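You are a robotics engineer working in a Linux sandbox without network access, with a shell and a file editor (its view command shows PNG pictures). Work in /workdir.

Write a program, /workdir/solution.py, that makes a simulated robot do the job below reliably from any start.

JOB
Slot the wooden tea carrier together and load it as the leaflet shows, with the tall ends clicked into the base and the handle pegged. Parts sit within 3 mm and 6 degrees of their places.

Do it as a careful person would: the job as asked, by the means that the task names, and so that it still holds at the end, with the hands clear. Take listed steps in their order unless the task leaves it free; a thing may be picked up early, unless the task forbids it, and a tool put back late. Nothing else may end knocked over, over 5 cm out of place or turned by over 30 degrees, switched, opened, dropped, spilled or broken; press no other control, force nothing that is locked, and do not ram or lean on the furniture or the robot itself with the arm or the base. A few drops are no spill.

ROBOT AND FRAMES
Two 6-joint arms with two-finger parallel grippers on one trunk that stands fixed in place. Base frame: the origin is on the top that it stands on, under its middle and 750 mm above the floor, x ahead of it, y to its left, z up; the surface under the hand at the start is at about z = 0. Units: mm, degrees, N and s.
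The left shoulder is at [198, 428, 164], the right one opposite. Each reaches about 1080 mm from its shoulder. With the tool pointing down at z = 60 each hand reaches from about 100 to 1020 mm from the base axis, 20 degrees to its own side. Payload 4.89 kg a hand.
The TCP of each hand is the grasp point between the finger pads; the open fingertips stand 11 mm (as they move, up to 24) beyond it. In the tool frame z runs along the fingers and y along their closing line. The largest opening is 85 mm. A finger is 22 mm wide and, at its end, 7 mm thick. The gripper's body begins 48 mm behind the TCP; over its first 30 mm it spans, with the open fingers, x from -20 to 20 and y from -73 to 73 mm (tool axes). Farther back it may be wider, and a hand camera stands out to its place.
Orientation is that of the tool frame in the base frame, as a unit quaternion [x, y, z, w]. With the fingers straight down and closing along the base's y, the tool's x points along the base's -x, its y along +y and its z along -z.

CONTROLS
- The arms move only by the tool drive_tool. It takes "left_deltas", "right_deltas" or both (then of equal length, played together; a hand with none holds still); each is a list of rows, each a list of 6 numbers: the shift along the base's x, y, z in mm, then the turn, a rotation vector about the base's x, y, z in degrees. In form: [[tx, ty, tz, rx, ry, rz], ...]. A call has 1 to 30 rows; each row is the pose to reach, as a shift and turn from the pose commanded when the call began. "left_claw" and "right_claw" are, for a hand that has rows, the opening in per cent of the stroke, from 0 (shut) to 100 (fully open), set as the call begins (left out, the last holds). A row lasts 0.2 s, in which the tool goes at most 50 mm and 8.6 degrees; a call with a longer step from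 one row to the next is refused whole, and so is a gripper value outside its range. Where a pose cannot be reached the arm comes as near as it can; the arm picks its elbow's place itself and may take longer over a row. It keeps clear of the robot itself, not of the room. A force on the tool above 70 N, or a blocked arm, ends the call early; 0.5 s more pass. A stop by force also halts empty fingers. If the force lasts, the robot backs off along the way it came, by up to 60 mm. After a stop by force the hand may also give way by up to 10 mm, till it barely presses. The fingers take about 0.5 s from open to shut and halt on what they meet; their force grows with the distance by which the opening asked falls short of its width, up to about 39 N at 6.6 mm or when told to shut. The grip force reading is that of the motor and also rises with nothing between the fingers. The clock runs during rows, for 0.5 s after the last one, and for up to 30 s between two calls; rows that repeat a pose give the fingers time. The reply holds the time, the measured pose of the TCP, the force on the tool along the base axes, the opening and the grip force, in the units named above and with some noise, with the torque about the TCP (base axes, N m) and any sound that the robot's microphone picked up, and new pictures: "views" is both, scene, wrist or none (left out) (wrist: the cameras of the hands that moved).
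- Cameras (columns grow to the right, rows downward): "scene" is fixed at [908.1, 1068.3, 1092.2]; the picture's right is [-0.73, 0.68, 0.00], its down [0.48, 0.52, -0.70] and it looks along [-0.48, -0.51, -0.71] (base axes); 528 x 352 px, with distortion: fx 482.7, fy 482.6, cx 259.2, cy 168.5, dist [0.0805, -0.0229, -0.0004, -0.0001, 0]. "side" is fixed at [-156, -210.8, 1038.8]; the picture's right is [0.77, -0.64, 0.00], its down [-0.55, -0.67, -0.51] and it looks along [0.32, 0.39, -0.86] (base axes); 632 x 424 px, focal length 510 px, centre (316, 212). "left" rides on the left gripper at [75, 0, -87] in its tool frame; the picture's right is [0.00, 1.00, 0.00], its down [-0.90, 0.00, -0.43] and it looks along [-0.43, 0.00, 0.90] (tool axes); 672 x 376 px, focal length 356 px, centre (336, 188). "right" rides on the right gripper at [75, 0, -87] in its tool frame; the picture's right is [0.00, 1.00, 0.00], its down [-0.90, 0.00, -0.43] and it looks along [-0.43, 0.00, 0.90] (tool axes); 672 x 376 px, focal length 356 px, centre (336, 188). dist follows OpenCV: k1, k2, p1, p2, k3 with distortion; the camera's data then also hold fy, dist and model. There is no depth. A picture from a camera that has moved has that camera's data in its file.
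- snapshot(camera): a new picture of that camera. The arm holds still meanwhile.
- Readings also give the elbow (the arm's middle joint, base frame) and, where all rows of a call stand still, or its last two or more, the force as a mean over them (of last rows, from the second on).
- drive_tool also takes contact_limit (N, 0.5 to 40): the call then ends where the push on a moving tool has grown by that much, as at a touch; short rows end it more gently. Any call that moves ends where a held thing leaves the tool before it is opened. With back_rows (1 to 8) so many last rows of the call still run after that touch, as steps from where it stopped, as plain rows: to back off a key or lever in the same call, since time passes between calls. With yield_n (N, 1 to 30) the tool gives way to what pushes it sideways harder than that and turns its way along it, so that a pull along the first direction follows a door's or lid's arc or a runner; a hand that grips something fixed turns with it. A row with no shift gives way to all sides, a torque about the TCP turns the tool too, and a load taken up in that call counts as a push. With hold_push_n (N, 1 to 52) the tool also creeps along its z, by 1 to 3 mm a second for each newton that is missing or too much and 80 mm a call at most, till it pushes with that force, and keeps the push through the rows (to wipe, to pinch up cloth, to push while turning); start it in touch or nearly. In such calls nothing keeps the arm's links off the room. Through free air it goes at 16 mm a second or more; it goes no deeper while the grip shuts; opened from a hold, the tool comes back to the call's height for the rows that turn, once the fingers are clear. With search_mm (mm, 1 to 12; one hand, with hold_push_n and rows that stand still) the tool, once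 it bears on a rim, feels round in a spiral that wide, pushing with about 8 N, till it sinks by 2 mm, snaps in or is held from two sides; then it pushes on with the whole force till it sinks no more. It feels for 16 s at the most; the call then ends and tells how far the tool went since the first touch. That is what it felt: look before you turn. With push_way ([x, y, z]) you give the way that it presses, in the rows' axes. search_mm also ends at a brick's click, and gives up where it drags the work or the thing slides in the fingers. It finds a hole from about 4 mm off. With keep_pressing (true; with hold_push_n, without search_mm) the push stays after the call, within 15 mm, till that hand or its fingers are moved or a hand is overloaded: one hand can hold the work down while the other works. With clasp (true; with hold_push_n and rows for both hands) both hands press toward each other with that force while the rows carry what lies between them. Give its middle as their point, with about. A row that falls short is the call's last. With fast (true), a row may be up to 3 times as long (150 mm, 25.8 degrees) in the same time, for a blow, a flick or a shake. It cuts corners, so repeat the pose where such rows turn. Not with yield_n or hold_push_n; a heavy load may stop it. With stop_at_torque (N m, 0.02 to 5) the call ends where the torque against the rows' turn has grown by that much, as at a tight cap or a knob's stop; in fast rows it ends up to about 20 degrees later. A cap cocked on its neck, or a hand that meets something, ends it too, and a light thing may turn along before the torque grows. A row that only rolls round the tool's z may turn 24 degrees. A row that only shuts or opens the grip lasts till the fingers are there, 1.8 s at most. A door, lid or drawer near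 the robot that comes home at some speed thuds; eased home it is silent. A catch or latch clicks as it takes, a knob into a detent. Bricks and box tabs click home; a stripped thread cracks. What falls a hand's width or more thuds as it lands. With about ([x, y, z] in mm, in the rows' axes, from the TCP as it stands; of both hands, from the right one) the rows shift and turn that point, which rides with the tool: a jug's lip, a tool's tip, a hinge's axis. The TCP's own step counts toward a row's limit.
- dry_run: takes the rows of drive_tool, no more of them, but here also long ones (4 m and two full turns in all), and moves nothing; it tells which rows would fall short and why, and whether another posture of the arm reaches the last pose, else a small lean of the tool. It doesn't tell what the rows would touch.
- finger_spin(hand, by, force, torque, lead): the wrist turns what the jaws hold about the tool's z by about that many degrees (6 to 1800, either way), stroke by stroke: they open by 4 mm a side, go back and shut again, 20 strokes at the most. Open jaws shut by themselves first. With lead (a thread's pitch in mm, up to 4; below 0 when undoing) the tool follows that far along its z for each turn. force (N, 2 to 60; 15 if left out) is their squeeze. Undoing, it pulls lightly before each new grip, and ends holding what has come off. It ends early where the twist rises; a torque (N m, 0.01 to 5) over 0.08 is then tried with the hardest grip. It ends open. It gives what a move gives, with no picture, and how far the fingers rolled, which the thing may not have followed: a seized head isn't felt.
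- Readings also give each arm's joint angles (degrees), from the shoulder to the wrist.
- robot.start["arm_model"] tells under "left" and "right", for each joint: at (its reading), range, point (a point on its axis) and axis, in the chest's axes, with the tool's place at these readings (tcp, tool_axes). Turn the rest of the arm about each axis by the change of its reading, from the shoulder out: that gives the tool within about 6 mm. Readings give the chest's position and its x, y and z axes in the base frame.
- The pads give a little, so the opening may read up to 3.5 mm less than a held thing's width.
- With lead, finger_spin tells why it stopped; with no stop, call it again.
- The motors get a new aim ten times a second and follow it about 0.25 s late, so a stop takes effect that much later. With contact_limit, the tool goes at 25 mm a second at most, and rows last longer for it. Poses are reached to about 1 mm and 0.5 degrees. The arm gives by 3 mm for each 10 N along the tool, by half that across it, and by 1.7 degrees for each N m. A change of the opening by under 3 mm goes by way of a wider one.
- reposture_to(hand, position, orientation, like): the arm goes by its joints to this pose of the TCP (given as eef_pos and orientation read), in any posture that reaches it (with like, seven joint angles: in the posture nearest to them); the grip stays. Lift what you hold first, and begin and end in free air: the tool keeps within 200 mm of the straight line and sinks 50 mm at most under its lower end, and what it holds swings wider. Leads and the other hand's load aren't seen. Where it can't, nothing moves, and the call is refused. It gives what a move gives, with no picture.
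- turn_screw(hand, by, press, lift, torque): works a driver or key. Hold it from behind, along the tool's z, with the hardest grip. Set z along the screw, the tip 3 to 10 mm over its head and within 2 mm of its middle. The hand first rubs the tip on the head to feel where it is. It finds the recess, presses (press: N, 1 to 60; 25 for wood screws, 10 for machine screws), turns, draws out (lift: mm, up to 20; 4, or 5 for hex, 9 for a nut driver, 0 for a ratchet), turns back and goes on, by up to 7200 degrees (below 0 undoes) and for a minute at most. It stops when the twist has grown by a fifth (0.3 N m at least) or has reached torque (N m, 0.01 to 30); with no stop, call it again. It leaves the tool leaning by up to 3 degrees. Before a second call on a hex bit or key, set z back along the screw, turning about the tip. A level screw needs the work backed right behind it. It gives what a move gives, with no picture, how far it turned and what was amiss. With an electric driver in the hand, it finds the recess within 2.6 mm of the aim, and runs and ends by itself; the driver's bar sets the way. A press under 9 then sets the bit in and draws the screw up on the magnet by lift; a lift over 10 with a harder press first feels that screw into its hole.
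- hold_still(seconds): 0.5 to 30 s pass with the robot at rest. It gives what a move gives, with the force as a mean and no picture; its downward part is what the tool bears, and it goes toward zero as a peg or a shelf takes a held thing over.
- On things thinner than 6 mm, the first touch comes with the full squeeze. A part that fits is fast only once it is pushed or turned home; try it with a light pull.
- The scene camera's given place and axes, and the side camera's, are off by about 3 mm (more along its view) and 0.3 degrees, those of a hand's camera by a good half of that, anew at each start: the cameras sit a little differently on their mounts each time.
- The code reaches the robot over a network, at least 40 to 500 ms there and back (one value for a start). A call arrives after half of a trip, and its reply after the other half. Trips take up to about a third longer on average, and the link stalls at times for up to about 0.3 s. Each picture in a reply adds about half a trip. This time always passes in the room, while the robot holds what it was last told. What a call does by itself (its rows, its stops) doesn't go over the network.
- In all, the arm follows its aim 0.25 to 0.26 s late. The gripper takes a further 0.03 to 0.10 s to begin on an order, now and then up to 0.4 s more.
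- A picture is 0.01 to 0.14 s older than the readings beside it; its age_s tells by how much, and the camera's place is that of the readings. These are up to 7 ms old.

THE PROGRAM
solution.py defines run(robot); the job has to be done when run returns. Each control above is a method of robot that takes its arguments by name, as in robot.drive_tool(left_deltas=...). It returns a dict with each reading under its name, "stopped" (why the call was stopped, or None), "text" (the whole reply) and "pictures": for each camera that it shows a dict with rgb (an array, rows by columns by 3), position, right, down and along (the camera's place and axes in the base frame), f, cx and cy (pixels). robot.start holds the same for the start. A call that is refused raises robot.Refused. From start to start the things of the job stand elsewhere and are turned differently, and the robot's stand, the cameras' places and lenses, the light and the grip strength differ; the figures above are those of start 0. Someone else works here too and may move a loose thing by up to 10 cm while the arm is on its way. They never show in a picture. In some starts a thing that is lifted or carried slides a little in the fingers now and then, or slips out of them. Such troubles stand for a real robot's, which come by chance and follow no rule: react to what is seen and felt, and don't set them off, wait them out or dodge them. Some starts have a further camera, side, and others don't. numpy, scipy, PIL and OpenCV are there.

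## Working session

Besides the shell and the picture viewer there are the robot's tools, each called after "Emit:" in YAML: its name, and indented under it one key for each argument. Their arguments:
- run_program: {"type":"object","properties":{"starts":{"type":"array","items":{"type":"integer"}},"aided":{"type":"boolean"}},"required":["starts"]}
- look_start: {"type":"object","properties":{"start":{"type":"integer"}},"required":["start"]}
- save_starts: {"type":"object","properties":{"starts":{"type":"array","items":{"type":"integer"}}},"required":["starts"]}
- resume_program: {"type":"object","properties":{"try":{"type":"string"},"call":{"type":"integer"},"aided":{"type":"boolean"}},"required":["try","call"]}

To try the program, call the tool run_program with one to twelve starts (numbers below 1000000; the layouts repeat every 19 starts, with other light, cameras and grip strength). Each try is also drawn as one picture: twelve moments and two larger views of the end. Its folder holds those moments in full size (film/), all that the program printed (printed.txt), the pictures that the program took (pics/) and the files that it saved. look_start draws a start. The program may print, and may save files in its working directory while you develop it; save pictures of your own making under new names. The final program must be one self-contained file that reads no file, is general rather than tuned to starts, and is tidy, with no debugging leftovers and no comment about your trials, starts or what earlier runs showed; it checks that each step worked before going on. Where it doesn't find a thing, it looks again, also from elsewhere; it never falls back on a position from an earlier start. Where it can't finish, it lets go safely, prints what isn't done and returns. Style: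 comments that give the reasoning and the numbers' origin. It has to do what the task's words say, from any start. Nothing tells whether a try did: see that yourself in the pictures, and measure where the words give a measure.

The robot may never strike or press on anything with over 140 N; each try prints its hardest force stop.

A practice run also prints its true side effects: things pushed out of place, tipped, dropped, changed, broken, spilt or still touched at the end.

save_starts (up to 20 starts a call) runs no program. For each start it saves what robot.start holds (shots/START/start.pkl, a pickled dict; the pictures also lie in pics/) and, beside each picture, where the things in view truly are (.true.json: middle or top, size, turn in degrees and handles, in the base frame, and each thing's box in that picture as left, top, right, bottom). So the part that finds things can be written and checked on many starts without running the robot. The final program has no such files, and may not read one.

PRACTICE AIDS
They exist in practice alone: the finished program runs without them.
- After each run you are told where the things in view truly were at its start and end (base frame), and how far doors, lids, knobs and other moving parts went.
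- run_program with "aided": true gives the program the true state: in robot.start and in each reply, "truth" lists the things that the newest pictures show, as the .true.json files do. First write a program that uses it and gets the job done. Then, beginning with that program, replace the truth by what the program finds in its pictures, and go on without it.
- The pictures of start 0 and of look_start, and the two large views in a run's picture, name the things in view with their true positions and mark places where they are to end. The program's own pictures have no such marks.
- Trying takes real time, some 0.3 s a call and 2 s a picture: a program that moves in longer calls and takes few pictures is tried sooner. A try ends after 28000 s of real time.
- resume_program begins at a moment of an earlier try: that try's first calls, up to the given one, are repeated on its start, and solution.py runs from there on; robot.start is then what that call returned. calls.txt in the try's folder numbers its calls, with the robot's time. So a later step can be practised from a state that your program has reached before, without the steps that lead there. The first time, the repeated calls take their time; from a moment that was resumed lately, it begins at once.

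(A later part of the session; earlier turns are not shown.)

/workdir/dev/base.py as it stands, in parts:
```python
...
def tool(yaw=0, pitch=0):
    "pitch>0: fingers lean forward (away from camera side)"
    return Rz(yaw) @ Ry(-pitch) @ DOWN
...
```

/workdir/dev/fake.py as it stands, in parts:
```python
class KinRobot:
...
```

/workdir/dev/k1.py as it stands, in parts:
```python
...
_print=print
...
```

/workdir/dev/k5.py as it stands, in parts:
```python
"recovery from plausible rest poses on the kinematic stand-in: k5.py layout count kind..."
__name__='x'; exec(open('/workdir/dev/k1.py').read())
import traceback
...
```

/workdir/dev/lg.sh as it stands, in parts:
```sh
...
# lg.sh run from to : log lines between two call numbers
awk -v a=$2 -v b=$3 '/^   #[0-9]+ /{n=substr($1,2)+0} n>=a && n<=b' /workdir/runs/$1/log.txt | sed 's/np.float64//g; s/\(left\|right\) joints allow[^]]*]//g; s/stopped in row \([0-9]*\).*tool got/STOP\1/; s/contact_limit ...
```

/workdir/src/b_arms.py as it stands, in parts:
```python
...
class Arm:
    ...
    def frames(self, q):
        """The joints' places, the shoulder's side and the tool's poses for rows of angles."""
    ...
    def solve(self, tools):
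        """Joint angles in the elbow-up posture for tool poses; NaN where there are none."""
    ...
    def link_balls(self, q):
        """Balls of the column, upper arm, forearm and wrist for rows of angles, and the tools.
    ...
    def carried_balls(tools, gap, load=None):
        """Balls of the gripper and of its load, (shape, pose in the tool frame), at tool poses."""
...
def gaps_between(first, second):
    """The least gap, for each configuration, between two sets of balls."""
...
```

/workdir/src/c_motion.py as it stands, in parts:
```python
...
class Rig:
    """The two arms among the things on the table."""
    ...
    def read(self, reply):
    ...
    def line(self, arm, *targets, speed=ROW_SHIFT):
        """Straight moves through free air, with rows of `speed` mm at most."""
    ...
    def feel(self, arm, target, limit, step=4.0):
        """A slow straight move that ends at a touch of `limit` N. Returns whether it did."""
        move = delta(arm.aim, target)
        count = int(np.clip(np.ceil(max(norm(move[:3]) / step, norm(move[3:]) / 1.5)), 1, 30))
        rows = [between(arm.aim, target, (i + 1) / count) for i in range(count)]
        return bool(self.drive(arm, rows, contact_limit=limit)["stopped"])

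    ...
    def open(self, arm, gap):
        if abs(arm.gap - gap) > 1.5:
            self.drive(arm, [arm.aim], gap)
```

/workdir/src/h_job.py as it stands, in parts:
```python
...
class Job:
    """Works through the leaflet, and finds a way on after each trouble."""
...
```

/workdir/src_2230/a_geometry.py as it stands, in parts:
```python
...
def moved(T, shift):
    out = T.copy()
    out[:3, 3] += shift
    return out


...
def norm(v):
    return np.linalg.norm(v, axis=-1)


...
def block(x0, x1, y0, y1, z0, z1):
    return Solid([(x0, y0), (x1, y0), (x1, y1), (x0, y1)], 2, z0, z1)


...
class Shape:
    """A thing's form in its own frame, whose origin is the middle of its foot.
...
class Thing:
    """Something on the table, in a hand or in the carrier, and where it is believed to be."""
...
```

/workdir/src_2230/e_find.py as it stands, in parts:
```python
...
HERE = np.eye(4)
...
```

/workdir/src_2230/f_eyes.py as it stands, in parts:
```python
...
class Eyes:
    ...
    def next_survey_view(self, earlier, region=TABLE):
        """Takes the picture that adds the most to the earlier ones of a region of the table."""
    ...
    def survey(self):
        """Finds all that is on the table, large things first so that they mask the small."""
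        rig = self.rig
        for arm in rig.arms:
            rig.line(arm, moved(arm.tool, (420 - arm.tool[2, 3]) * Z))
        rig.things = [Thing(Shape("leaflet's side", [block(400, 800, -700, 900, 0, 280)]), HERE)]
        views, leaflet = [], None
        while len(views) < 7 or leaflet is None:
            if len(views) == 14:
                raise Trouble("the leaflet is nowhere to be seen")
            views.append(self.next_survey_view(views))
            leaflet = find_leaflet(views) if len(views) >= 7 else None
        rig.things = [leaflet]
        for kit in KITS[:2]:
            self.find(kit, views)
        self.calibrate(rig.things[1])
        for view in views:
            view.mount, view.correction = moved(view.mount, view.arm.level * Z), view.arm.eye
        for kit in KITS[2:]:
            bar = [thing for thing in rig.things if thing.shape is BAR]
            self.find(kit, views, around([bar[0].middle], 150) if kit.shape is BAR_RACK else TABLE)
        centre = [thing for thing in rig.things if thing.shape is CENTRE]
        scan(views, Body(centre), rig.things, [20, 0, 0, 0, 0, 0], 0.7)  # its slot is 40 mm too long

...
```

```bash
cd /workdir && cat > dev/k8.py <<'E'
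__name__='x'; exec(open('/workdir/dev/k1.py').read())
rb=KinRobot(84); out=[]; job=Job(rb); rig=job.rig; L,R=rig.arms
for arm in rig.arms: rig.line(arm, moved(arm.tool, (420 - arm.tool[2, 3]) * Z))
rig.things = [Thing(Shape("leaflet's side", [block(400, 800, -700, 900, 0, 280)]), HERE)]
views=[job.eyes.next_survey_view([])]; _print(R.tool[:3,3],R.q)
P=[]
_d=Rig.drive
def drive(s,arm,poses,*a,**k): P.append(poses); return _d(s,arm,poses,*a,**k)
Rig.drive=drive
job.eyes.next_survey_view(views)
names=['column','upper','fore','wrist','hand']
def show(T):
    q=L.solve(T); A=L.link_balls(q)[0]+[L.carried_balls(T[None],85)[0]]; B=R.link_balls(R.q)[0]+[R.carried_balls(R.tool[None],85)[0]]
    g={(a,b):gaps_between(x,y)[0] for a,x in zip(names,A) for b,y in zip(names,B)}
    o=''
    for k in sorted(g,key=g.get)[:2]:
        x,y=A[names.index(k[0])][0],B[names.index(k[1])][0]
        d=norm(x[:,None,:3]-y[None,:,:3])-x[:,None,3]-y[None,:,3]; i,j=np.unravel_index(d.argmin(),d.shape)
        o+=f'{k} {g[k]:.0f} {i}/{len(x)} {j}/{len(y)} {x[i].round()} {y[j].round()} '
    _print(T[:3,3].round(),q[0,:3].round(),o)
for T in P[1][5:14]: show(T)
_print([f[0].round() for f in R.frames(R.q)[0][:4]])
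E
python3 dev/k8.py;  grep -h "would meet the other" runs/03[2-4]*/log.txt | sed 's/F \[.*approached as far as the arm can//; s/joints allow.*//' | cut -c1-150
```

```text
[128.48 100.3  437.44] [68.82  3.3  73.54 77.74 92.33 68.8 ]
[656. 314. 346.] [-3. 13. 75.] ('upper', 'hand') 40 20/29 93/116 [140. 286. 474.  68.] [135. 169. 477.   8.] ('upper', 'wrist') 62 24/29 15/16 [165. 273. 578.  74.] [121. 100. 599.  43.] 
[648. 271. 338.] [ 1. 14. 76.] ('upper', 'hand') 34 24/29 98/116 [156. 266. 577.  74.] [133. 165. 524.   8.] ('upper', 'wrist') 53 24/29 15/16 [156. 266. 577.  74.] [121. 100. 599.  43.] 
[642. 244. 333.] [ 4. 14. 77.] ('upper', 'hand') 29 24/29 98/116 [150. 261. 577.  74.] [133. 165. 524.   8.] ('upper', 'wrist') 48 24/29 15/16 [150. 261. 577.  74.] [121. 100. 599.  43.] 
[639. 233. 331.] [ 5. 14. 77.] ('upper', 'hand') 27 24/29 98/116 [147. 260. 577.  74.] [133. 165. 524.   8.] ('upper', 'wrist') 46 24/29 15/16 [147. 260. 577.  74.] [121. 100. 599.  43.] 
[634. 241. 336.] [ 4. 13. 77.] ('upper', 'hand') 28 24/29 98/116 [141. 261. 579.  74.] [133. 165. 524.   8.] ('upper', 'wrist') 47 24/29 15/16 [141. 261. 579.  74.] [121. 100. 599.  43.] 
[622. 262. 349.] [ 3. 10. 79.] ('upper', 'hand') 34 24/29 98/116 [125. 265. 583.  74.] [133. 165. 524.   8.] ('upper', 'wrist') 48 24/29 15/16 [125. 265. 583.  74.] [121. 100. 599.  43.] 
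[600. 292. 368.] [ 0.  5. 82.] ('upper', 'hand') 40 21/29 114/116 [ 92. 282. 517.  70.] [117. 166. 511.   8.] ('upper', 'wrist') 53 24/29 15/16 [ 98. 268. 587.  74.] [121. 100. 599.  43.] 
[574. 321. 384.] [-3.  0. 85.] ('upper', 'hand') 47 21/29 114/116 [ 69. 282. 518.  70.] [117. 166. 511.   8.] ('upper', 'wrist') 59 24/29 15/16 [ 70. 269. 589.  74.] [121. 100. 599.  43.] 
[546. 348. 399.] [-6. -5. 88.] ('upper', 'hand') 55 20/29 110/116 [ 48. 280. 482.  68.] [118. 169. 476.   8.] ('upper', 'wrist') 67 24/29 15/16 [ 41. 265. 588.  74.] [121. 100. 599.  43.] 
[array([  69., -397.,  588.]), array([207., -41., 678.]), array([ 82.,   7., 678.]), array([118., 100., 679.])]
   #7 t22 l 20  [431.2 512.6 563. ] : row 17 (row 17: the arm would meet the other arm; short by 16.0 mm and 1.0 degrees) left 
   #282 t480 r 25  [369.4  36.5 504.6] : row 11 (row 11: the arm would meet the other arm; short by 30.0 mm and 8.0 degrees) right 
   #6 t16 l 21  [643.9 250.1 334.3] : row 8 (row 8: the arm would meet the other arm; short by 7.0 mm and 1.0 degrees) left 
   #6 t15 l 21  [641.1 243.5 332.6] : row 9 (row 9: the arm would meet the other arm; short by 11.0 mm and 1.0 degrees) left 
   #8 t20 l 16  [679.2 202.5 437.5] : row 3 (row 3: the arm would meet the other arm; short by 4.0 mm and 1.0 degrees) left 
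   #9 t21 r 16  [128.7 101.5 438. ] : row 1 (row 1: the arm would meet the other arm; short by 10.0 mm and 1.0 degrees) right 
   #10 t22 l 15  [677.9 203.9 438.1] : row 1 (row 1: the arm would meet the other arm; short by 8.0 mm and 0.0 degrees) left 
   #6 t15 l 21  [643.4 253.4 335.8] : row 8 (row 8: the arm would meet the other arm; short by 11.0 mm and 1.0 degrees) left 
```

```bash
cd /workdir && n=$(grep -n "DROP creamer" runs/034_start85/log.txt | cut -d: -f1); tail -n +$n runs/034_start85/log.txt | grep -v "snap\|^== step\|^  File\|^    [a-z~^]" | sed 's/np.float64//g; s/\(left\|right\) joints allow[^]]*]//g; s/stopped in row \([0-9]*\).*tool got/STOP\1/; s/contact_limit/cl/; s/  */ /g' | grep -v "^ #[0-9]* t[0-9]* [lr] [0-9]* \[.*gap [0-9.]* $" | cut -c1-190 | head -48
```

```text
DROP creamer [ 241.1 -213.1 206.7]
 #901 t1660 r 3 {'right_claw': 81.52941176470588} [ 240.9 -213.9 243.4] F [-0.5 -1.1 0.1] gap 69.3 heard: thud
 #902 t1662 r 4 {'right_claw': 0.0} [ 240.9 -213.9 243.4] F [-0.2 -0.4 0.2] gap 0.0 
>> Trouble: the creamer slipped out of the right hand.
 fallen f908 creamer 3 score 0.58 cpu 6 [ 313. -204.5 27.4] tilt 93 TRUE [312.0, -205.0, 26.0] tilt 95 yaw 52.0 mine-true [1. 0.5 1.4]
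 fallen f917 creamer 3 score 0.62 cpu 4 [ 311.4 -209. 25. ] tilt 82 TRUE [312.0, -205.0, 26.0] tilt 95 yaw 52.0 mine-true [-0.6 -4. -1. ]
GRASP creamer [ 347.7 -214.2 20.2 66.7 -63. -73.2] right grip [ 7.4 -0. 77.3 -0. 30. 180. ] to base [ 0. 37. 18. 90. 0. 0.] drop 0
 #918 t1704 r 1 {'right_claw': 71.76470588235294} [ 237.2 -286. 638.6] F [-0.6 -0.1 -0.4] gap 61.4 
 confirm creamer True [4. 8.6 1.1] 0.45
 confirm creamer False [0. 0. 0.] 0.32
 #925 t1718 r 2 [ 232.3 -191.1 62.2] F [ 1.4 -0.5 -0.6] gap 61.4 right hand out of reach, approached as far as the arm can: row 1 (row 1: the arm would meet the robot's body; short by 4.0 mm
>> Trouble: the right hand fell short of [ 234. -193. 68.].
 #926 t1724 r 17 {'cl': 8} [ 232.4 -190.9 197.4] F [ 0.2 0.1 -0.4] gap 61.4 
GRASP creamer [ 348. -204.7 20.2 75.3 -63. -73.2] right grip [ 7.6 0. 76.1 180. -45. 180. ] to base [ 0. 37. 18. 90. 0. 0.] drop 0
 confirm creamer False [0. 0. 0.] 0.2
 confirm creamer False [0. 0. 0.] 0.41
>> Trouble: the creamer is not where it was.
 fallen f939 creamer 3 score 0.79 cpu 7 [ 324. -205.4 22.4] tilt 104 TRUE [312.0, -205.0, 26.0] tilt 95 yaw 52.0 mine-true [12. -0.4 -3.6]
 fallen f949 creamer 3 score 0.66 cpu 4 [ 310.7 -210.1 26.2] tilt 87 TRUE [312.0, -205.0, 26.0] tilt 95 yaw 52.0 mine-true [-1.3 -5.1 0.2]
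GRASP creamer [ 347.2 -215.6 24.2 81. -10.2 -86.9] left grip [ -0. -9.6 21.5 90. -60. 180. ] rough
 #950 t1789 l 1 {'left_claw': 83.52941176470588} [ 16.9 200.7 642.6] F [-0.3 -0.9 -0.3] gap 71.1 
 confirm creamer False [0. 0. 0.] 0.16
 confirm creamer True [ 2.3 0.5 -0.1] 0.53
 confirm creamer False [0. 0. 0.] 0.18
 #961 t1810 l 13 {'cl': 5} [ 324.6 -212.3 34.1] F [-0.9 0.5 -0.6] gap 71.1 
 #962 t1811 l 1 {'left_claw': 0.0} [ 324.6 -212.3 34.4] F [ 1. 0.6 -0.3] gap 46.4 
 #963 t1812 l 1 {'left_claw': 83.52941176470588} [ 324.6 -212.3 34.3] F [-0.3 0. -0.4] gap 70.9 
 #964 t1815 l 7 {'cl': 8} [ 301.5 -215.5 77.4] F [ 0.2 0. -0.1] gap 70.9 
>> Trouble: the fingers shut to 46 mm on the creamer, not to 53.
 #965 t1820 l 15 {'cl': 8} [ 300.6 -214.7 190.7] F [0. 0.2 0.1] gap 70.9 
 fallen f971 creamer 3 score 0.60 cpu 7 [ 306.6 -222.3 22.2] tilt 91 TRUE [309.0, -220.0, 25.0] tilt 95 yaw -80.0 mine-true [-2.4 -2.3 -2.8]
 fallen f980 creamer 3 score 0.44 cpu 4 [ 307.7 -222.2 20.7] tilt 86 TRUE [309.0, -220.0, 25.0] tilt 95 yaw -80.0 mine-true [-1.3 -2.2 -4.3]
GRASP creamer [ 344.4 -226.7 18. 82.1 -11.9 -85.8] left grip [ -0. -11. 66.4 -90. 60. 180. ] rough
 #981 t1864 l 1 {'left_claw': 71.76470588235294} [ 80.3 198. 644.2] F [ 0.5 -0.9 0. ] gap 61.1 
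 confirm creamer True [ 0.1 0. -0. ] 0.73
 confirm creamer True [0.8 0.1 0.2] 0.59
 #990 t1882 l 13 {'cl': 5} [ 279.8 -223.5 32.6] F [0.5 0. 0.3] gap 61.1 
 #991 t1883 l 1 {'left_claw': 0.0} [ 279.7 -223.6 32.8] F [-0.1 -0.4 -0.3] gap 53.0 
 #992 t1884 l 1 {'left_claw': 71.76470588235294} [ 279.7 -223.6 32.7] F [0.2 0. 0.5] gap 61.2 
 #993 t1887 l 7 {'cl': 8} [ 258.1 -230.5 77.6] F [-0.4 -0.6 -0.1] gap 61.2 
>> Trouble: the fingers shut to 53 mm on the creamer, not to 43.
 #994 t1892 l 15 {'cl': 8} [ 257.2 -229.2 193. ] F [ 0.6 -0.5 0.5] gap 61.2 
>> Trouble: no hand can get a further view of the table.
>> Trouble: no hand can get a further view of the table.
Traceback (most recent call last):
```

```bash
cd /workdir; ls; wc -l src/*.py; cat build.sh; ls runs | tail -5
```

```text
__pycache__
blob.sh
build.sh
dev
k1_a.txt
kf
pics
runs
shots
solution.py
src
src_1600
src_1700
src_1800
src_1930
src_2115
src_2230
start0
v
x
   423 src/a_geometry.py
   208 src/b_arms.py
   361 src/c_motion.py
   284 src/d_vision.py
   401 src/e_find.py
   264 src/f_eyes.py
   416 src/g_plan.py
   695 src/h_job.py
  3052 total
#!/bin/bash
# usage: build.sh [dev files...]
cd /workdir && cat src/*.py "$@" > solution.py && python3 -m py_compile solution.py && wc -l solution.py
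034_start84
034_start85
034_start86
034_start87
034_start88
```

```bash
cd /workdir; cat src/a_geometry.py src/b_arms.py
```

```text
"""Slots the wooden tea carrier together and loads it, in the leaflet's order.

The hand cameras find the parts and fit their edge models. Each grasp and path is chosen with
a model of both arms and of what stands on the table. Joints are made by feel, because their
play (0.4 mm a side) is finer than the arms' steps, and each is checked before the next one.
Units: mm, degrees, N. A pose is a 4 x 4 matrix in the base frame unless it is named otherwise.
"""
import collections
import contextlib
import copy
import functools
import heapq
import itertools

import cv2
import numpy as np
from scipy import ndimage
from scipy.spatial import cKDTree
from scipy.spatial.transform import Rotation

X, Y, Z = np.eye(3)


class Trouble(Exception):
    """A step did not work out; the text says what was seen or felt."""


class Missing(Trouble):
    """Things that belong together are not where they were believed to be. They are likeliest
    to be in `region`: near there, or near the places that they have passed."""

    def __init__(self, group, text=None, passed=()):
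        super().__init__(text or f"the {group[0].name} is not where it was")
        self.group = group
        self.region = around([group[0].middle, *passed], 150)  # people move things by up to 100


class NoWay(Trouble):
    """No free way was found, or the robot would not follow it; nothing was touched."""


# ---------------------------------------------------------------------------------------------
# Poses
# ---------------------------------------------------------------------------------------------

def pose(x=0.0, y=0.0, z=0.0, yaw=0.0, pitch=0.0, roll=0.0):
    T = np.eye(4)
    T[:3, :3] = Rotation.from_euler("ZYX", [yaw, pitch, roll], degrees=True).as_matrix()
    T[:3, 3] = x, y, z
    return T


def inv(T):
    out = np.eye(4)
    out[:3, :3] = T[:3, :3].T
    out[:3, 3] = -T[:3, :3].T @ T[:3, 3]
    return out


def apply(T, points):
    return np.asarray(points, float) @ T[:3, :3].T + T[:3, 3]


def twist(step):
    """The pose for a shift and a rotation vector, six numbers; or the poses for rows of them."""
    step = np.asarray(step, float)
    T = np.tile(np.eye(4), (*step.shape[:-1], 1, 1))
    T[..., :3, :3] = Rotation.from_rotvec(step[..., 3:], degrees=True).as_matrix()
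    T[..., :3, 3] = step[..., :3]
    return T


def untwist(T):
    return np.r_[T[:3, 3], Rotation.from_matrix(T[:3, :3]).as_rotvec(degrees=True)]


def moved(T, shift):
    out = T.copy()
    out[:3, 3] += shift
    return out


def delta(start, end):
    """The shift and turn in base axes from one pose to another: a row of drive_tool."""
    turn = Rotation.from_matrix(end[:3, :3] @ start[:3, :3].T)
    return np.r_[end[:3, 3] - start[:3, 3], turn.as_rotvec(degrees=True)]


def between(start, end, share):
    step = delta(start, end) * share
    T = twist(step)
    T[:3, :3] = T[:3, :3] @ start[:3, :3]
    T[:3, 3] += start[:3, 3]
    return T


def norm(v):
    return np.linalg.norm(v, axis=-1)


def unit(v):
    return v / np.maximum(norm(v), 1e-9)[..., None]


def yaw_of(T):
    return np.degrees(np.arctan2(T[1, 0], T[0, 0]))


def tilt_of(T):
    return np.degrees(np.arccos(np.clip(T[2, 2], -1, 1)))


def wrap(angle, period=360):
    return (angle + period / 2) % period - period / 2


def around(points, reach):
    """The ranges of x and y within reach of the points."""
    return tuple(zip(np.min(points, 0)[:2] - reach, np.max(points, 0)[:2] + reach))


def beads(start, end, spacing):
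    """Evenly spaced points from start to end, both included."""
    start, end = np.array(start, float), np.array(end, float)
    return np.linspace(start, end, max(2, int(np.ceil(norm(end - start) / spacing)) + 1))


FINGERS_DOWN = pose(pitch=180)  # the tool's z down and its camera on the side of -x


def tool_at(x, y, z, yaw=0.0, lean=0.0):
    """A tool pose. A lean above 0 points the fingers away from the camera's side."""
    return pose(x, y, z, yaw, -lean) @ FINGERS_DOWN


# ---------------------------------------------------------------------------------------------
# Shapes: solids to keep clear of, balls for when they are carried, and edges to look for
# ---------------------------------------------------------------------------------------------

def lift_outline(points, axis, level):
    """Points of a flat outline in space; the outline's axes are the two other than `axis`."""
    return np.insert(np.asarray(points, float), axis, level, axis=1)


def outward_normals(outline):
    sides = np.roll(outline, -1, 0) - outline
    area = np.sum(outline[:, 0] * sides[:, 1] - outline[:, 1] * sides[:, 0])
    return unit(np.c_[sides[:, 1], -sides[:, 0]]) * np.sign(area)


class Solid:
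    """A convex outline drawn out along one axis from low to high."""

    def __init__(self, outline, axis, low, high):
        outline = np.array(outline, float)
        sides = outward_normals(outline)
        self.normals = np.vstack([lift_outline(sides, axis, 0), np.eye(3)[axis], -np.eye(3)[axis]])
        self.offsets = np.r_[np.sum(sides * outline, 1), high, -low]
        self.corners = np.vstack([lift_outline(outline, axis, level) for level in (low, high)])

    def distance(self, points):
        heights = points @ self.normals.T - self.offsets
        side, cap = heights[..., :-2].max(-1), heights[..., -2:].max(-1)
        outside = np.hypot(np.maximum(side, 0), np.maximum(cap, 0))
        return outside + np.minimum(np.maximum(side, cap), 0)

    def hides(self, eye, points, grow):
        """Whether the solid, grown all round, stands between the eye and each point."""
        room = self.offsets + grow - self.normals @ eye
        rate = (points - eye) @ self.normals.T
        rate[np.abs(rate) < 1e-9] = 1e-9
        reach = room / rate
        enter = np.where(rate < 0, reach, 0).max(1)
        leave = np.where(rate > 0, reach, 1).min(1)
        return np.maximum(enter, 0) < np.minimum(leave, 1)


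def block(x0, x1, y0, y1, z0, z1):
    return Solid([(x0, y0), (x1, y0), (x1, y1), (x0, y1)], 2, z0, z1)


def drum(radius, z0, z1):
    angles = np.radians(np.arange(0, 360, 22.5))
    return Solid(radius * np.c_[np.cos(angles), np.sin(angles)], 2, z0, z1)


def mirrored(half):
    """An outline that is symmetric about its second axis, from its right half."""
    return list(half) + [(-a, b) for a, b in reversed(half)]


def outline_edges(outline, axis, low, high, hole=False):
    """Edges of a drawn-out outline as (start, end, one face's normal, the other's)."""
    outline = np.array(outline, float)
    sides = lift_outline(outward_normals(outline), axis, 0) * (-1 if hole else 1)
    lower, upper = (lift_outline(outline, axis, level) for level in (low, high))
    cap, edges = np.eye(3)[axis], []
    for i in range(len(outline)):
        j = (i + 1) % len(outline)
        edges += [(lower[i], lower[j], sides[i], -cap), (upper[i], upper[j], sides[i], cap)]
        if sides[i] @ sides[j] < 0.8:
            edges.append((lower[j], upper[j], sides[i], sides[j]))
    return edges


class Shape:
    """A thing's form in its own frame, whose origin is the middle of its foot.

    edges are straight; rings are (x, radius, z, +1 for an outer or -1 for an inner rim, +1 if
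    the flat face looks up); walls are (radius, z, radius, z) of turned surfaces, which show
    only their contour.
    """

    def __init__(self, name, solids, balls=(), edges=(), rings=(), walls=(), pitch=4.0):
        self.name, self.solids, self.walls = name, solids, walls
        self.balls = np.array(balls, float).reshape(-1, 4)
        self.corners = np.vstack([solid.corners for solid in solids])
        self.low, self.high = self.corners.min(0), self.corners.max(0)
        self.middle, self.radius = (self.low + self.high) / 2, norm(self.high - self.low) / 2
        self.box = np.array(list(itertools.product(*zip(self.low, self.high))))  # odd ones on top
        self.round = len(walls) > 0
        rows = []  # point, tangent, two normals, number of the edge
        for number, (start, end, first, second) in enumerate(edges):
            start, end = np.array(start, float), np.array(end, float)
            length = norm(end - start)
            along = (end - start) / length
            if length >= 5:  # shorter edges drown in the blur of their corners
                spacing = pitch if length > 20 else 1.5
                rows += [np.r_[point, along, first, second, number]
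                         for point in beads(start + 2 * along, end - 2 * along, spacing)]
        for number, (x, radius, z, outer, up) in enumerate(rings, len(edges)):
            for a in np.linspace(0, 2 * np.pi, int(np.clip(2.5 * radius, 20, 56)), False):
                out = np.array([np.cos(a), np.sin(a), 0])
                rows.append(np.r_[radius * out + (x, 0, z), np.cross(Z, out), outer * out, up * Z,
                                  number])
        self.samples = np.array(rows).reshape(-1, 13)

    def distance(self, points):
        return np.min([solid.distance(points) for solid in self.solids], 0)

    def edges_seen_from(self, eye):
        """Points, tangents and edge numbers of the edges that face the eye (own frame)."""
        s = self.samples
        sight = unit(eye - s[:, :3])
        s = s[np.maximum(np.sum(sight * s[:, 6:9], 1), np.sum(sight * s[:, 9:12], 1)) > 0.05]
        parts = [s[:, [0, 1, 2, 3, 4, 5, 12]]]
        away, heading = max(norm(eye[:2]), 1e-6), np.arctan2(eye[1], eye[0])
        for number, (r0, z0, r1, z1) in enumerate(self.walls):
            # The contour lies where the wall's normal is square to the line of sight.
            slope = (r1 - r0) / (z1 - z0)
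            cosine = (r0 + slope * (eye[2] - z0)) / away
            for side in (-1, 1) if abs(cosine) < 0.95 else ():
                a = heading + side * np.arccos(cosine)
                ends = [np.array([r * np.cos(a), r * np.sin(a), z]) for r, z in ((r0, z0), (r1, z1))]
                points = beads(*ends, 2.5)
                tail = np.r_[unit(ends[1] - ends[0]), -3 * number - side - 2]
                parts.append(np.c_[points, np.tile(tail, (len(points), 1))])
        s = np.vstack(parts)
        return s[:, :3], s[:, 3:6], s[:, 6]


def balls_along(path, radius, spacing):
    return [(*point, radius) for start, end in zip(path, path[1:])
            for point in beads(start, end, spacing)]


# The kit's sizes, measured on hand-camera pictures redrawn on a millimetre grid.
BASE_TOP, GROOVE_FLOOR = 18.0, 8.0
END_GROOVE, CROSS_GROOVE, RAIL_NOTCH = 114.0, 38.0, 74.0  # from the carrier's middle
WINDOW = 115.0     # the middle of a tall end's 20 x 16 window above its foot
PEG_HOLE = 130.0   # from the bar's middle
PEG_SHAFT = 24.0   # the length of a peg below its head
RACK_FLOOR, BAR_REST = 5.0, 24.0  # where boards stand in their racks and the bar lies on its own


def notched(level, depth, places):
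    """Outline points, toward -x, of 9 mm notches with 2.5 mm chamfers; depth < 0 cuts down."""
    lip = np.sign(depth) * 2.5
    return [(x + dx, level + dz) for x in sorted(places, reverse=True) for dx, dz in (
        (7, 0), (4.5, lip), (4.5, depth), (-4.5, depth), (-4.5, lip), (-7, 0))]


def board(name, outline, pieces, holes=()):
    """An 8 mm board along x. The solid pieces are convex and leave the notches filled."""
    edges = outline_edges(outline, 1, -4, 4)
    for hole in holes:
        edges += outline_edges(hole, 1, -4, 4, hole=True)
    balls = []
    for piece in pieces:
        piece = np.array(piece, float)
        inner = lift_outline(piece - 4 * np.sign(piece - piece.mean(0)), 1, 0)
        balls += balls_along([*inner, inner[0]], 4.5, 14)
    return Shape(name, [Solid(piece, 1, -4, 4) for piece in pieces], balls, edges)


def plain_board(name, half, height, top=(), bottom=()):
    outline = ([(half, 0), (half, height)] + notched(height, -21, top)
               + [(-half, height), (-half, 0)] + notched(0, 21.5, bottom)[::-1])
    return board(name, outline, [mirrored([(half, 0), (half, height)])])


def tall_end():
    neck = [(25, 100), (22.5, 125), (19.5, 131), (13, 134)]
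    outline = mirrored([(90, 0), (90, 52)] + notched(52, -21, [RAIL_NOTCH]) + [(55, 52)] + neck)
    pieces = [mirrored([(90, 0), (90, 52)]), mirrored([(55, 52), (25, 100)]), mirrored(neck)]
    return board("tall end", outline, pieces, [mirrored([(10, WINDOW - 8), (10, WINDOW + 8)])])


def grooved_base():
    def top_edges(x, half_x, half_y, hole):
        outline = [(x + a * half_x, b * half_y) for a, b in ((-1, -1), (1, -1), (1, 1), (-1, 1))]
        edges = outline_edges(outline, 2, 0, BASE_TOP, hole)
        return [edge for edge in edges if min(edge[0][2], edge[1][2]) > 0]

    edges = top_edges(0, 134, 98, False)
    for x in (-END_GROOVE, -CROSS_GROOVE, CROSS_GROOVE, END_GROOVE):
        edges += top_edges(x, 4.5, 90.6, True)
    rim = [(x, y, 10) for x, y in ((-125, -89), (125, -89), (125, 89), (-125, 89), (-125, -89))]
    return Shape("base", [block(-134, 134, -98, 98, 0, BASE_TOP)], balls_along(rim, 9.5, 12), edges)


def handle_bar():
    outline = mirrored([(146, -9), (149, -6), (149, 6), (146, 9)])
    edges = outline_edges(outline, 2, 0, 14)
    edges = [edge for edge in edges if max(abs(edge[0][0]), abs(edge[1][0])) < 149]
    for end in (-1, 1):  # the tips are chamfered by 3 mm all round
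        edges += [((149 * end, -6, z), (149 * end, 6, z), end * X, up * Z)
                  for z, up in ((11, 1), (3, -1))]
        edges += [((149 * end, 6 * side, 3), (149 * end, 6 * side, 11), end * X, side * Y)
                  for side in (-1, 1)]
    return Shape("handle bar", [block(-146, 146, -9, 9, 0, 14)],
                 balls_along([(-141, 0, 7), (141, 0, 7)], 9, 12), edges,
                 rings=[(x, 4.4, 14, -1, 1) for x in (-PEG_HOLE, PEG_HOLE)])


def rack(name, half_x, half_y, height):
    outline = mirrored([(half_x, -half_y), (half_x, half_y)])
    edges = [edge for edge in outline_edges(outline, 2, 0, height) if edge[3][2] > 0]
    return Shape(name, [block(-half_x, half_x, -half_y, half_y, 0, height)], edges=edges)


def leaflet():
    """420 x 300 mm, leaning back at 60 degrees over a foot 200 deep; origin under its lower edge."""
    corners = [(0, -210, 2), (0, 210, 2), (150, 210, 262), (150, -210, 262)]
    face = np.array([-0.866, 0, 0.5])
    edges = [(corners[i - 1], corners[i], face, face) for i in range(4)]
    return Shape("leaflet", [Solid([(0, 0), (200, 0), (152, 262), (149, 262)], 1, -210, 210)],
                 edges=edges, pitch=8)


def turned(name, steps, rings, walls, edges=()):
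    """A round thing; steps are (radius, z0, z1) of the drums that make it up."""
    balls = []
    for radius, z0, z1 in steps:
        small = min(radius, 6.0, (z1 - z0) / 2)
        count = 1 if small == radius else int(np.ceil(radius / 2))
        for a in np.linspace(0, 2 * np.pi, count, False):
            foot = (radius - small) * np.array([np.cos(a), np.sin(a), 0])
            balls += balls_along([foot + (z0 + small) * Z, foot + (z1 - small) * Z], small, 16)
    return Shape(name, [drum(*step) for step in steps], balls, edges,
                 [(0, *ring) for ring in rings], walls)


def creamer():
    """A belly under a flared rim, which is drawn out toward +x for the spout."""
    edges = []
    for side in (-1, 1):  # the rim shows as a bright line with two edges
        rim = [(28 + side, -2.5), (28 + side, 2.5)] + [
            (21.6 + 1.2 * side) * np.array([np.cos(a), np.sin(a)]) for a in np.radians(np.linspace(44, 316, 15))]
        edges += [edge for edge in outline_edges(rim, 2, 0, 74, hole=side < 0) if edge[3][2] > 0]
    return turned("creamer", [(26.5, 0, 42), (22.5, 42, 74)], [],
                  [(26.5, 9, 26.5, 22), (26, 29, 21, 48)], edges)


BASE, TALL_END, BAR, LEAFLET = grooved_base(), tall_end(), handle_bar(), leaflet()
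CROSS = plain_board("cross board", 90, 52, top=(-RAIL_NOTCH, 0, RAIL_NOTCH))
CENTRE = plain_board("centre board", 108, 42, bottom=(-CROSS_GROOVE, CROSS_GROOVE))
RAIL = plain_board("side rail", 128, 42,
                   bottom=(-END_GROOVE, -CROSS_GROOVE, CROSS_GROOVE, END_GROOVE))
END_RACK, RAIL_RACK = rack("end rack", 99, 77, 18), rack("rail rack", 135, 57, 18)
BAR_RACK = rack("bar rack", 110, 36, BAR_REST)
PEG = turned("peg", [(3.7, 0, PEG_SHAFT), (7.5, PEG_SHAFT, 50)],
             [(6.8, 49, 1, 1), (7.3, PEG_SHAFT + 0.5, 1, -1), (2.2, 0, 1, -1)],
             [(7.5, 25, 7.5, 46), (3.7, 5, 3.7, 20)])
CUP = turned("cup", [(22, 0, 20), (25.5, 20, 40), (27.5, 40, 68)],
             [(27.5, 68, 1, 1), (24.3, 68, -1, 1)], [(22.5, 4, 27.3, 40), (27.5, 44, 27.5, 65)])
POT = turned("sugar pot", [(27, 0, 58)],
             [(27, 58, 1, 1), (23.5, 58, -1, 1), (26.5, 1.5, 1, -1)], [(27, 5, 27, 55)])
CREAMER = creamer()
LID = turned("lid", [(27, 0, 10), (7.5, 10, 27)],
             [(26.8, 10, 1, 1), (27, 7, 1, -1), (7.3, 26, 1, 1)], [(7.5, 15, 7.5, 24)])

BOARDS, CROCKERY = (TALL_END, CROSS, CENTRE, RAIL), (CUP, POT, CREAMER, LID)

# The camera mast between the arms: foot, bracket and pole.
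MAST = Shape("mast", [drum(56, 0, 75), block(-120, 80, -34, 34, 70, 112),
                      Solid([(-21, 100), (15, 100), (-210, 1050), (-246, 1050)], 1, -18, 18)])


class Thing:
    """Something on the table, in a hand or in the carrier, and where it is believed to be."""

    def __init__(self, shape, at):
        self.shape, self.pose = shape, at
        self.name = shape.name
        self.group = [self]  # the things that it stands in or with, itself included
        self.fallen = False  # whether it may lie any way up, and on anything

    @property
    def middle(self):
        return apply(self.pose, self.shape.middle)

    @property
    def balls(self):
        return np.c_[apply(self.pose, self.shape.balls[:, :3]), self.shape.balls[:, 3]]

    def leave(self):
        self.group.remove(self)
        self.group = [self]

    def join(self, host):
        self.group = host.group
        self.group.append(self)


# ---------------------------------------------------------------------------------------------
# The arms: kinematics and room
# ---------------------------------------------------------------------------------------------

OPEN = 85.0  # the full stroke


def fingertip(gap):
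    """How far the tips stand beyond the TCP: the pads swing on 57 mm links, from 24 to 11."""
    return 24 - 54.6 * (1 - np.sqrt(1 - ((gap / 2 - 5.2) / 57.15) ** 2))


def linkage(gap):
    """(y, z) in the tool frame of one finger's root, outer pivot and knuckle."""
    tip = fingertip(gap)
    knuckle = np.interp(gap, (0, 30, OPEN), (56, 61, 65)), -np.interp(gap, (0, 30, OPEN), (63, 72, 86))
    return (gap / 2 + 8, tip - 42), (gap / 2 + 26, tip - 50), knuckle


@functools.cache
def hand_balls(gap):
    """The gripper with its camera as balls in the tool frame, from its silhouettes."""
    tip, (root, pivot, knuckle) = fingertip(gap), linkage(gap)
    balls = [(0, y, z, 20) for y, z in ((-7, -68), (7, -68), (-22, -80), (22, -80))]
    balls += [(25 * np.cos(a), 25 * np.sin(a), -111, 15) for a in np.arange(8) * np.pi / 4]
    balls += [(0, 0, -135, 40), (81, 0, -97, 20), (60, 0, -108, 10), (46, 0, -115, 10),
              (-39, 0, -95, 19), (-39, 0, -108, 19)]
    for side in (-1, 1):
        for x in (-7.5, 0, 7.5):
            y = side * (gap / 2 + 3.6)
            balls += balls_along([(x, y, tip - 3.6), (x, y, tip - 33)], 3.6, 8)
        for x in (-1, 1):
            y = side * (gap / 2 + 9)
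            balls += balls_along([(4 * x, y, tip - 11), (4 * x, y, tip - 34)], 4.7, 8)
            path = [(8.5 * x, side * y, z) for y, z in ((18, -66), root, pivot, knuckle)]
            balls += balls_along(path, 8.5, 14)
    return np.array(balls, float)


@functools.cache
def hand_shape(gap):
    """The gripper as solids in the tool frame, for what it hides."""
    tip, (root, pivot, knuckle) = fingertip(gap), linkage(gap)
    solids = [block(-20, 20, -28, 28, -100, -48), drum(38, -200, -97)]
    for side in (-1, 1):
        def piece(points, half):
            points = np.array(points, np.float32) * np.float32([side, 1])
            return Solid(cv2.convexHull(points)[:, 0], 0, -half, half)

        inner = gap / 2
        solids += [piece([(inner, tip), (inner + 7, tip), (inner, tip - 38), (inner + 7, tip - 38)], 11),
                   piece([(inner + y, tip - z) for y in (7, 14) for z in (5, 45)], 8),
                   piece([np.add(point, (y, z)) for point in ((18, -66), root, pivot, knuckle)
                          for y in (-7, 7) for z in (-7, 7)], 18)]
    return Shape("hand", solids)


class Arm:
    """One arm: its joints, its gripper and what that holds."""

    def __init__(self, name, model, chest):
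        self.name, self.side = name, 1 if name == "right" else -1
        points = np.array(model["point"]) + chest
        self.hub = np.round(points[0])  # on the first axis, level with the shoulder
        across = unit(points[1] - points[0])
        self.offsets = (points[[1, 3, 5]] - points[0]) @ across  # upper arm, forearm, wrist
        self.upper = np.sqrt(norm(points[3] - points[1]) ** 2 - np.diff(self.offsets)[0] ** 2)
        self.fore = norm(points[4] - points[3])
        tcp, fingers = np.array(model["tcp"]) + chest, np.array(model["tool_axes"][2])
        self.tool_length = (tcp - points[5]) @ fingers
        self.wrist = norm(tcp - self.tool_length * fingers - points[5])
        # Limits with 4 degrees to spare, and away from the stretched elbow and the straight
        # wrist, where small tool moves need large joint moves.
        self.limits = np.delete(np.array(model["range"]), 2, 0) + (4, -4)
        self.limits[2, 0], self.limits[4] = 18, (25, 155)
        self.q, self.tool, self.gap = np.zeros(6), np.eye(4), OPEN
        self.held, self.grip = None, None  # a thing, and its pose in the tool frame
        self.held_width = 0.0              # the opening when the fingers had shut on it
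        self.lens = np.eye(4)              # the reported camera in the tool frame
        self.eye = np.eye(4)               # the true camera in the frame of the reported one
        self.level = 0.0                   # what to add to the heights that this arm reports

    def frames(self, q):
        """The joints' places, the shoulder's side and the tool's poses for rows of angles."""
        a = np.radians(np.atleast_2d(q)).T[:, :, None]
        ahead = np.cos(a[0]) * X + self.side * np.sin(a[0]) * Y
        across = self.side * np.cross(Z, ahead)

        def toward(angle):
            return np.sin(angle) * ahead + np.cos(angle) * Z

        elbow = self.hub + self.upper * toward(a[1])
        wrist1 = elbow + self.fore * toward(a[1] + a[2])
        link = toward(a[1] + a[2] - a[3] + np.pi / 2)
        wrist2 = wrist1 + self.offsets[2] * across
        wrist3 = wrist2 + self.wrist * link
        z = np.sin(a[4]) * toward(a[1] + a[2] - a[3] + np.pi) + np.cos(a[4]) * across
        x = -np.cos(a[5]) * link - self.side * np.sin(a[5]) * np.cross(z, link)
        tools = np.tile(np.eye(4), (len(x), 1, 1))
        tools[:, :3] = np.stack([x, np.cross(z, x), z, wrist3 + self.tool_length * z], 2)
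        return (elbow, wrist1, wrist2, wrist3, link, ahead, across), tools

    def tools(self, q):
        return self.frames(q)[1]

    def solve(self, tools):
        """Joint angles in the elbow-up posture for tool poses; NaN where there are none."""
        tools = np.asarray(tools).reshape(-1, 4, 4)
        x, z = tools[:, :3, 0], tools[:, :3, 2]
        w = tools[:, :3, 3] - self.tool_length * z - self.hub
        with np.errstate(invalid="ignore", divide="ignore"):
            share = self.offsets[2] / norm(w[:, :2])
            share[share > 0.85] = np.nan  # the first joint would have to race here
            heading = np.arctan2(w[:, 1], w[:, 0]) - self.side * np.arcsin(share)
            ahead = np.c_[np.cos(heading), np.sin(heading), 0 * heading]
            bend = np.arccos(np.sum(z * self.side * np.cross(Z, ahead), 1))
            pitch = np.arctan2(-np.sum(z * ahead, 1), -z[:, 2])
            link = np.cos(pitch)[:, None] * ahead - np.sin(pitch)[:, None] * Z
            w = w - self.wrist * link
            out, up = np.sum(w * ahead, 1), w[:, 2]
            elbow = np.arccos((out ** 2 + up ** 2 - self.upper ** 2 - self.fore ** 2)
                              / (2 * self.upper * self.fore))
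            shoulder = np.arctan2(out, up) - np.arctan2(self.fore * np.sin(elbow),
                                                        self.upper + self.fore * np.cos(elbow))
            roll = np.arctan2(-self.side * np.sum(x * np.cross(z, link), 1), -np.sum(x * link, 1))
            q = np.degrees(np.c_[self.side * heading, shoulder, elbow, shoulder + elbow - pitch,
                                 bend, roll])
            q[:, 0] = wrap(q[:, 0])
            q[~np.all((q > self.limits[:, 0]) & (q < self.limits[:, 1]), 1)] = np.nan
        return q

    def link_balls(self, q):
        """Balls of the column, upper arm, forearm and wrist for rows of angles, and the tools.

        The radii are those of the housings and tubes as the scene camera shows them. Toward the
        elbow and the column's foot they are more, as the robot's own guard keeps further off there.
        """
        (elbow, wrist1, wrist2, wrist3, link, ahead, across), tools = self.frames(q)
        hub, z = self.hub + 0 * elbow, tools[:, :3, 2]
        outer, inner = self.offsets[0] * across, self.offsets[1] * across

        def row(start, end, radius, count):
            centres = np.linspace(start, end, count, axis=1)
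            return np.concatenate([centres, np.full((len(centres), count, 1), radius)], 2)

        cap = [row(hub + outer + 46 * across + 38 * (np.cos(a) * ahead + np.sin(a) * Z),
                   hub, 22, 1) for a in np.arange(8) * np.pi / 4]
        groups = ([row(hub * (1, 1, 0), hub * (1, 1, 0.3), 77, 2),
                   row(hub * (1, 1, 0.5), hub + 10 * Z, 64, 4)],
                  [row(hub + 0.5 * outer, hub + outer, 62, 3), *cap,
                   row(hub + outer, elbow + outer, np.linspace(50, 74, 13)[:, None], 13),
                   row(elbow + 1.1 * outer, elbow + inner, 74, 5)],
                  [row(elbow + inner, wrist1 + inner, 42, 13),
                   row(elbow + inner, 0.8 * elbow + 0.2 * wrist1 + inner, 56, 3)],
                  [row(wrist1 - 20 * across, wrist2, 44, 6), row(wrist2 - 22 * link, wrist3, 44, 5),
                   row(wrist3 - 22 * z, wrist3 + 80 * z, 43, 5)])
        return [np.concatenate(group, 1) for group in groups], tools

    @staticmethod
    def carried_balls(tools, gap, load=None):
        """Balls of the gripper and of its load, (shape, pose in the tool frame), at tool poses."""
        def place(balls):
            centres = balls[:, :3] @ tools[:, :3, :3].transpose(0, 2, 1) + tools[:, None, :3, 3]
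            return np.concatenate([centres, np.tile(balls[:, 3:], (len(tools), 1, 1))], 2)

        held = np.zeros((0, 4))
        if load:
            held = np.c_[apply(load[1], load[0].balls[:, :3]), load[0].balls[:, 3]]
        return place(hand_balls(round(gap))), place(held)

    @property
    def load(self):
        return (self.held.shape, self.grip) if self.held else None

    def hold(self, thing, grip):
        self.held, self.grip, self.held_width = thing, grip, self.gap

    def bare_balls(self, q, gap):
        """Balls of the whole arm without a load, for rows of angles."""
        links, tools = self.link_balls(q)
        return np.concatenate([*links, self.carried_balls(tools, gap)[0]], 1)

    def all_balls(self, q):
        return np.vstack([self.bare_balls(q, self.gap)[0], self.carried_balls(self.tools(q), 0, self.load)[1][0]])


def gaps_between(first, second):
    """The least gap, for each configuration, between two sets of balls."""
    if not first.shape[-2] or not second.shape[-2]:
        return np.full(len(first), np.inf)
    a, b = first[..., :3], second[..., :3]
    squares = (np.sum(a * a, -1)[..., None] + np.sum(b * b, -1)[..., None, :]
               - 2 * a @ np.swapaxes(b, -1, -2))
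    gaps = np.sqrt(np.maximum(squares, 0)) - first[..., 3:] - second[..., None, :, 3]
    return gaps.min((-1, -2))


def gaps_to(things, balls, enough=60.0):
    """The least gap, for each configuration, from balls to things; exact up to `enough`."""
    gaps = np.full(balls.shape[:2], enough, float)
    for thing in things:
        near = norm(balls[..., :3] - thing.middle) - balls[..., 3] < thing.shape.radius + enough
        if near.any():
            found = thing.shape.distance(apply(inv(thing.pose), balls[near][:, :3]))
            gaps[near] = np.minimum(gaps[near], found - balls[near][:, 3])
    return gaps.min(1, initial=enough)
```

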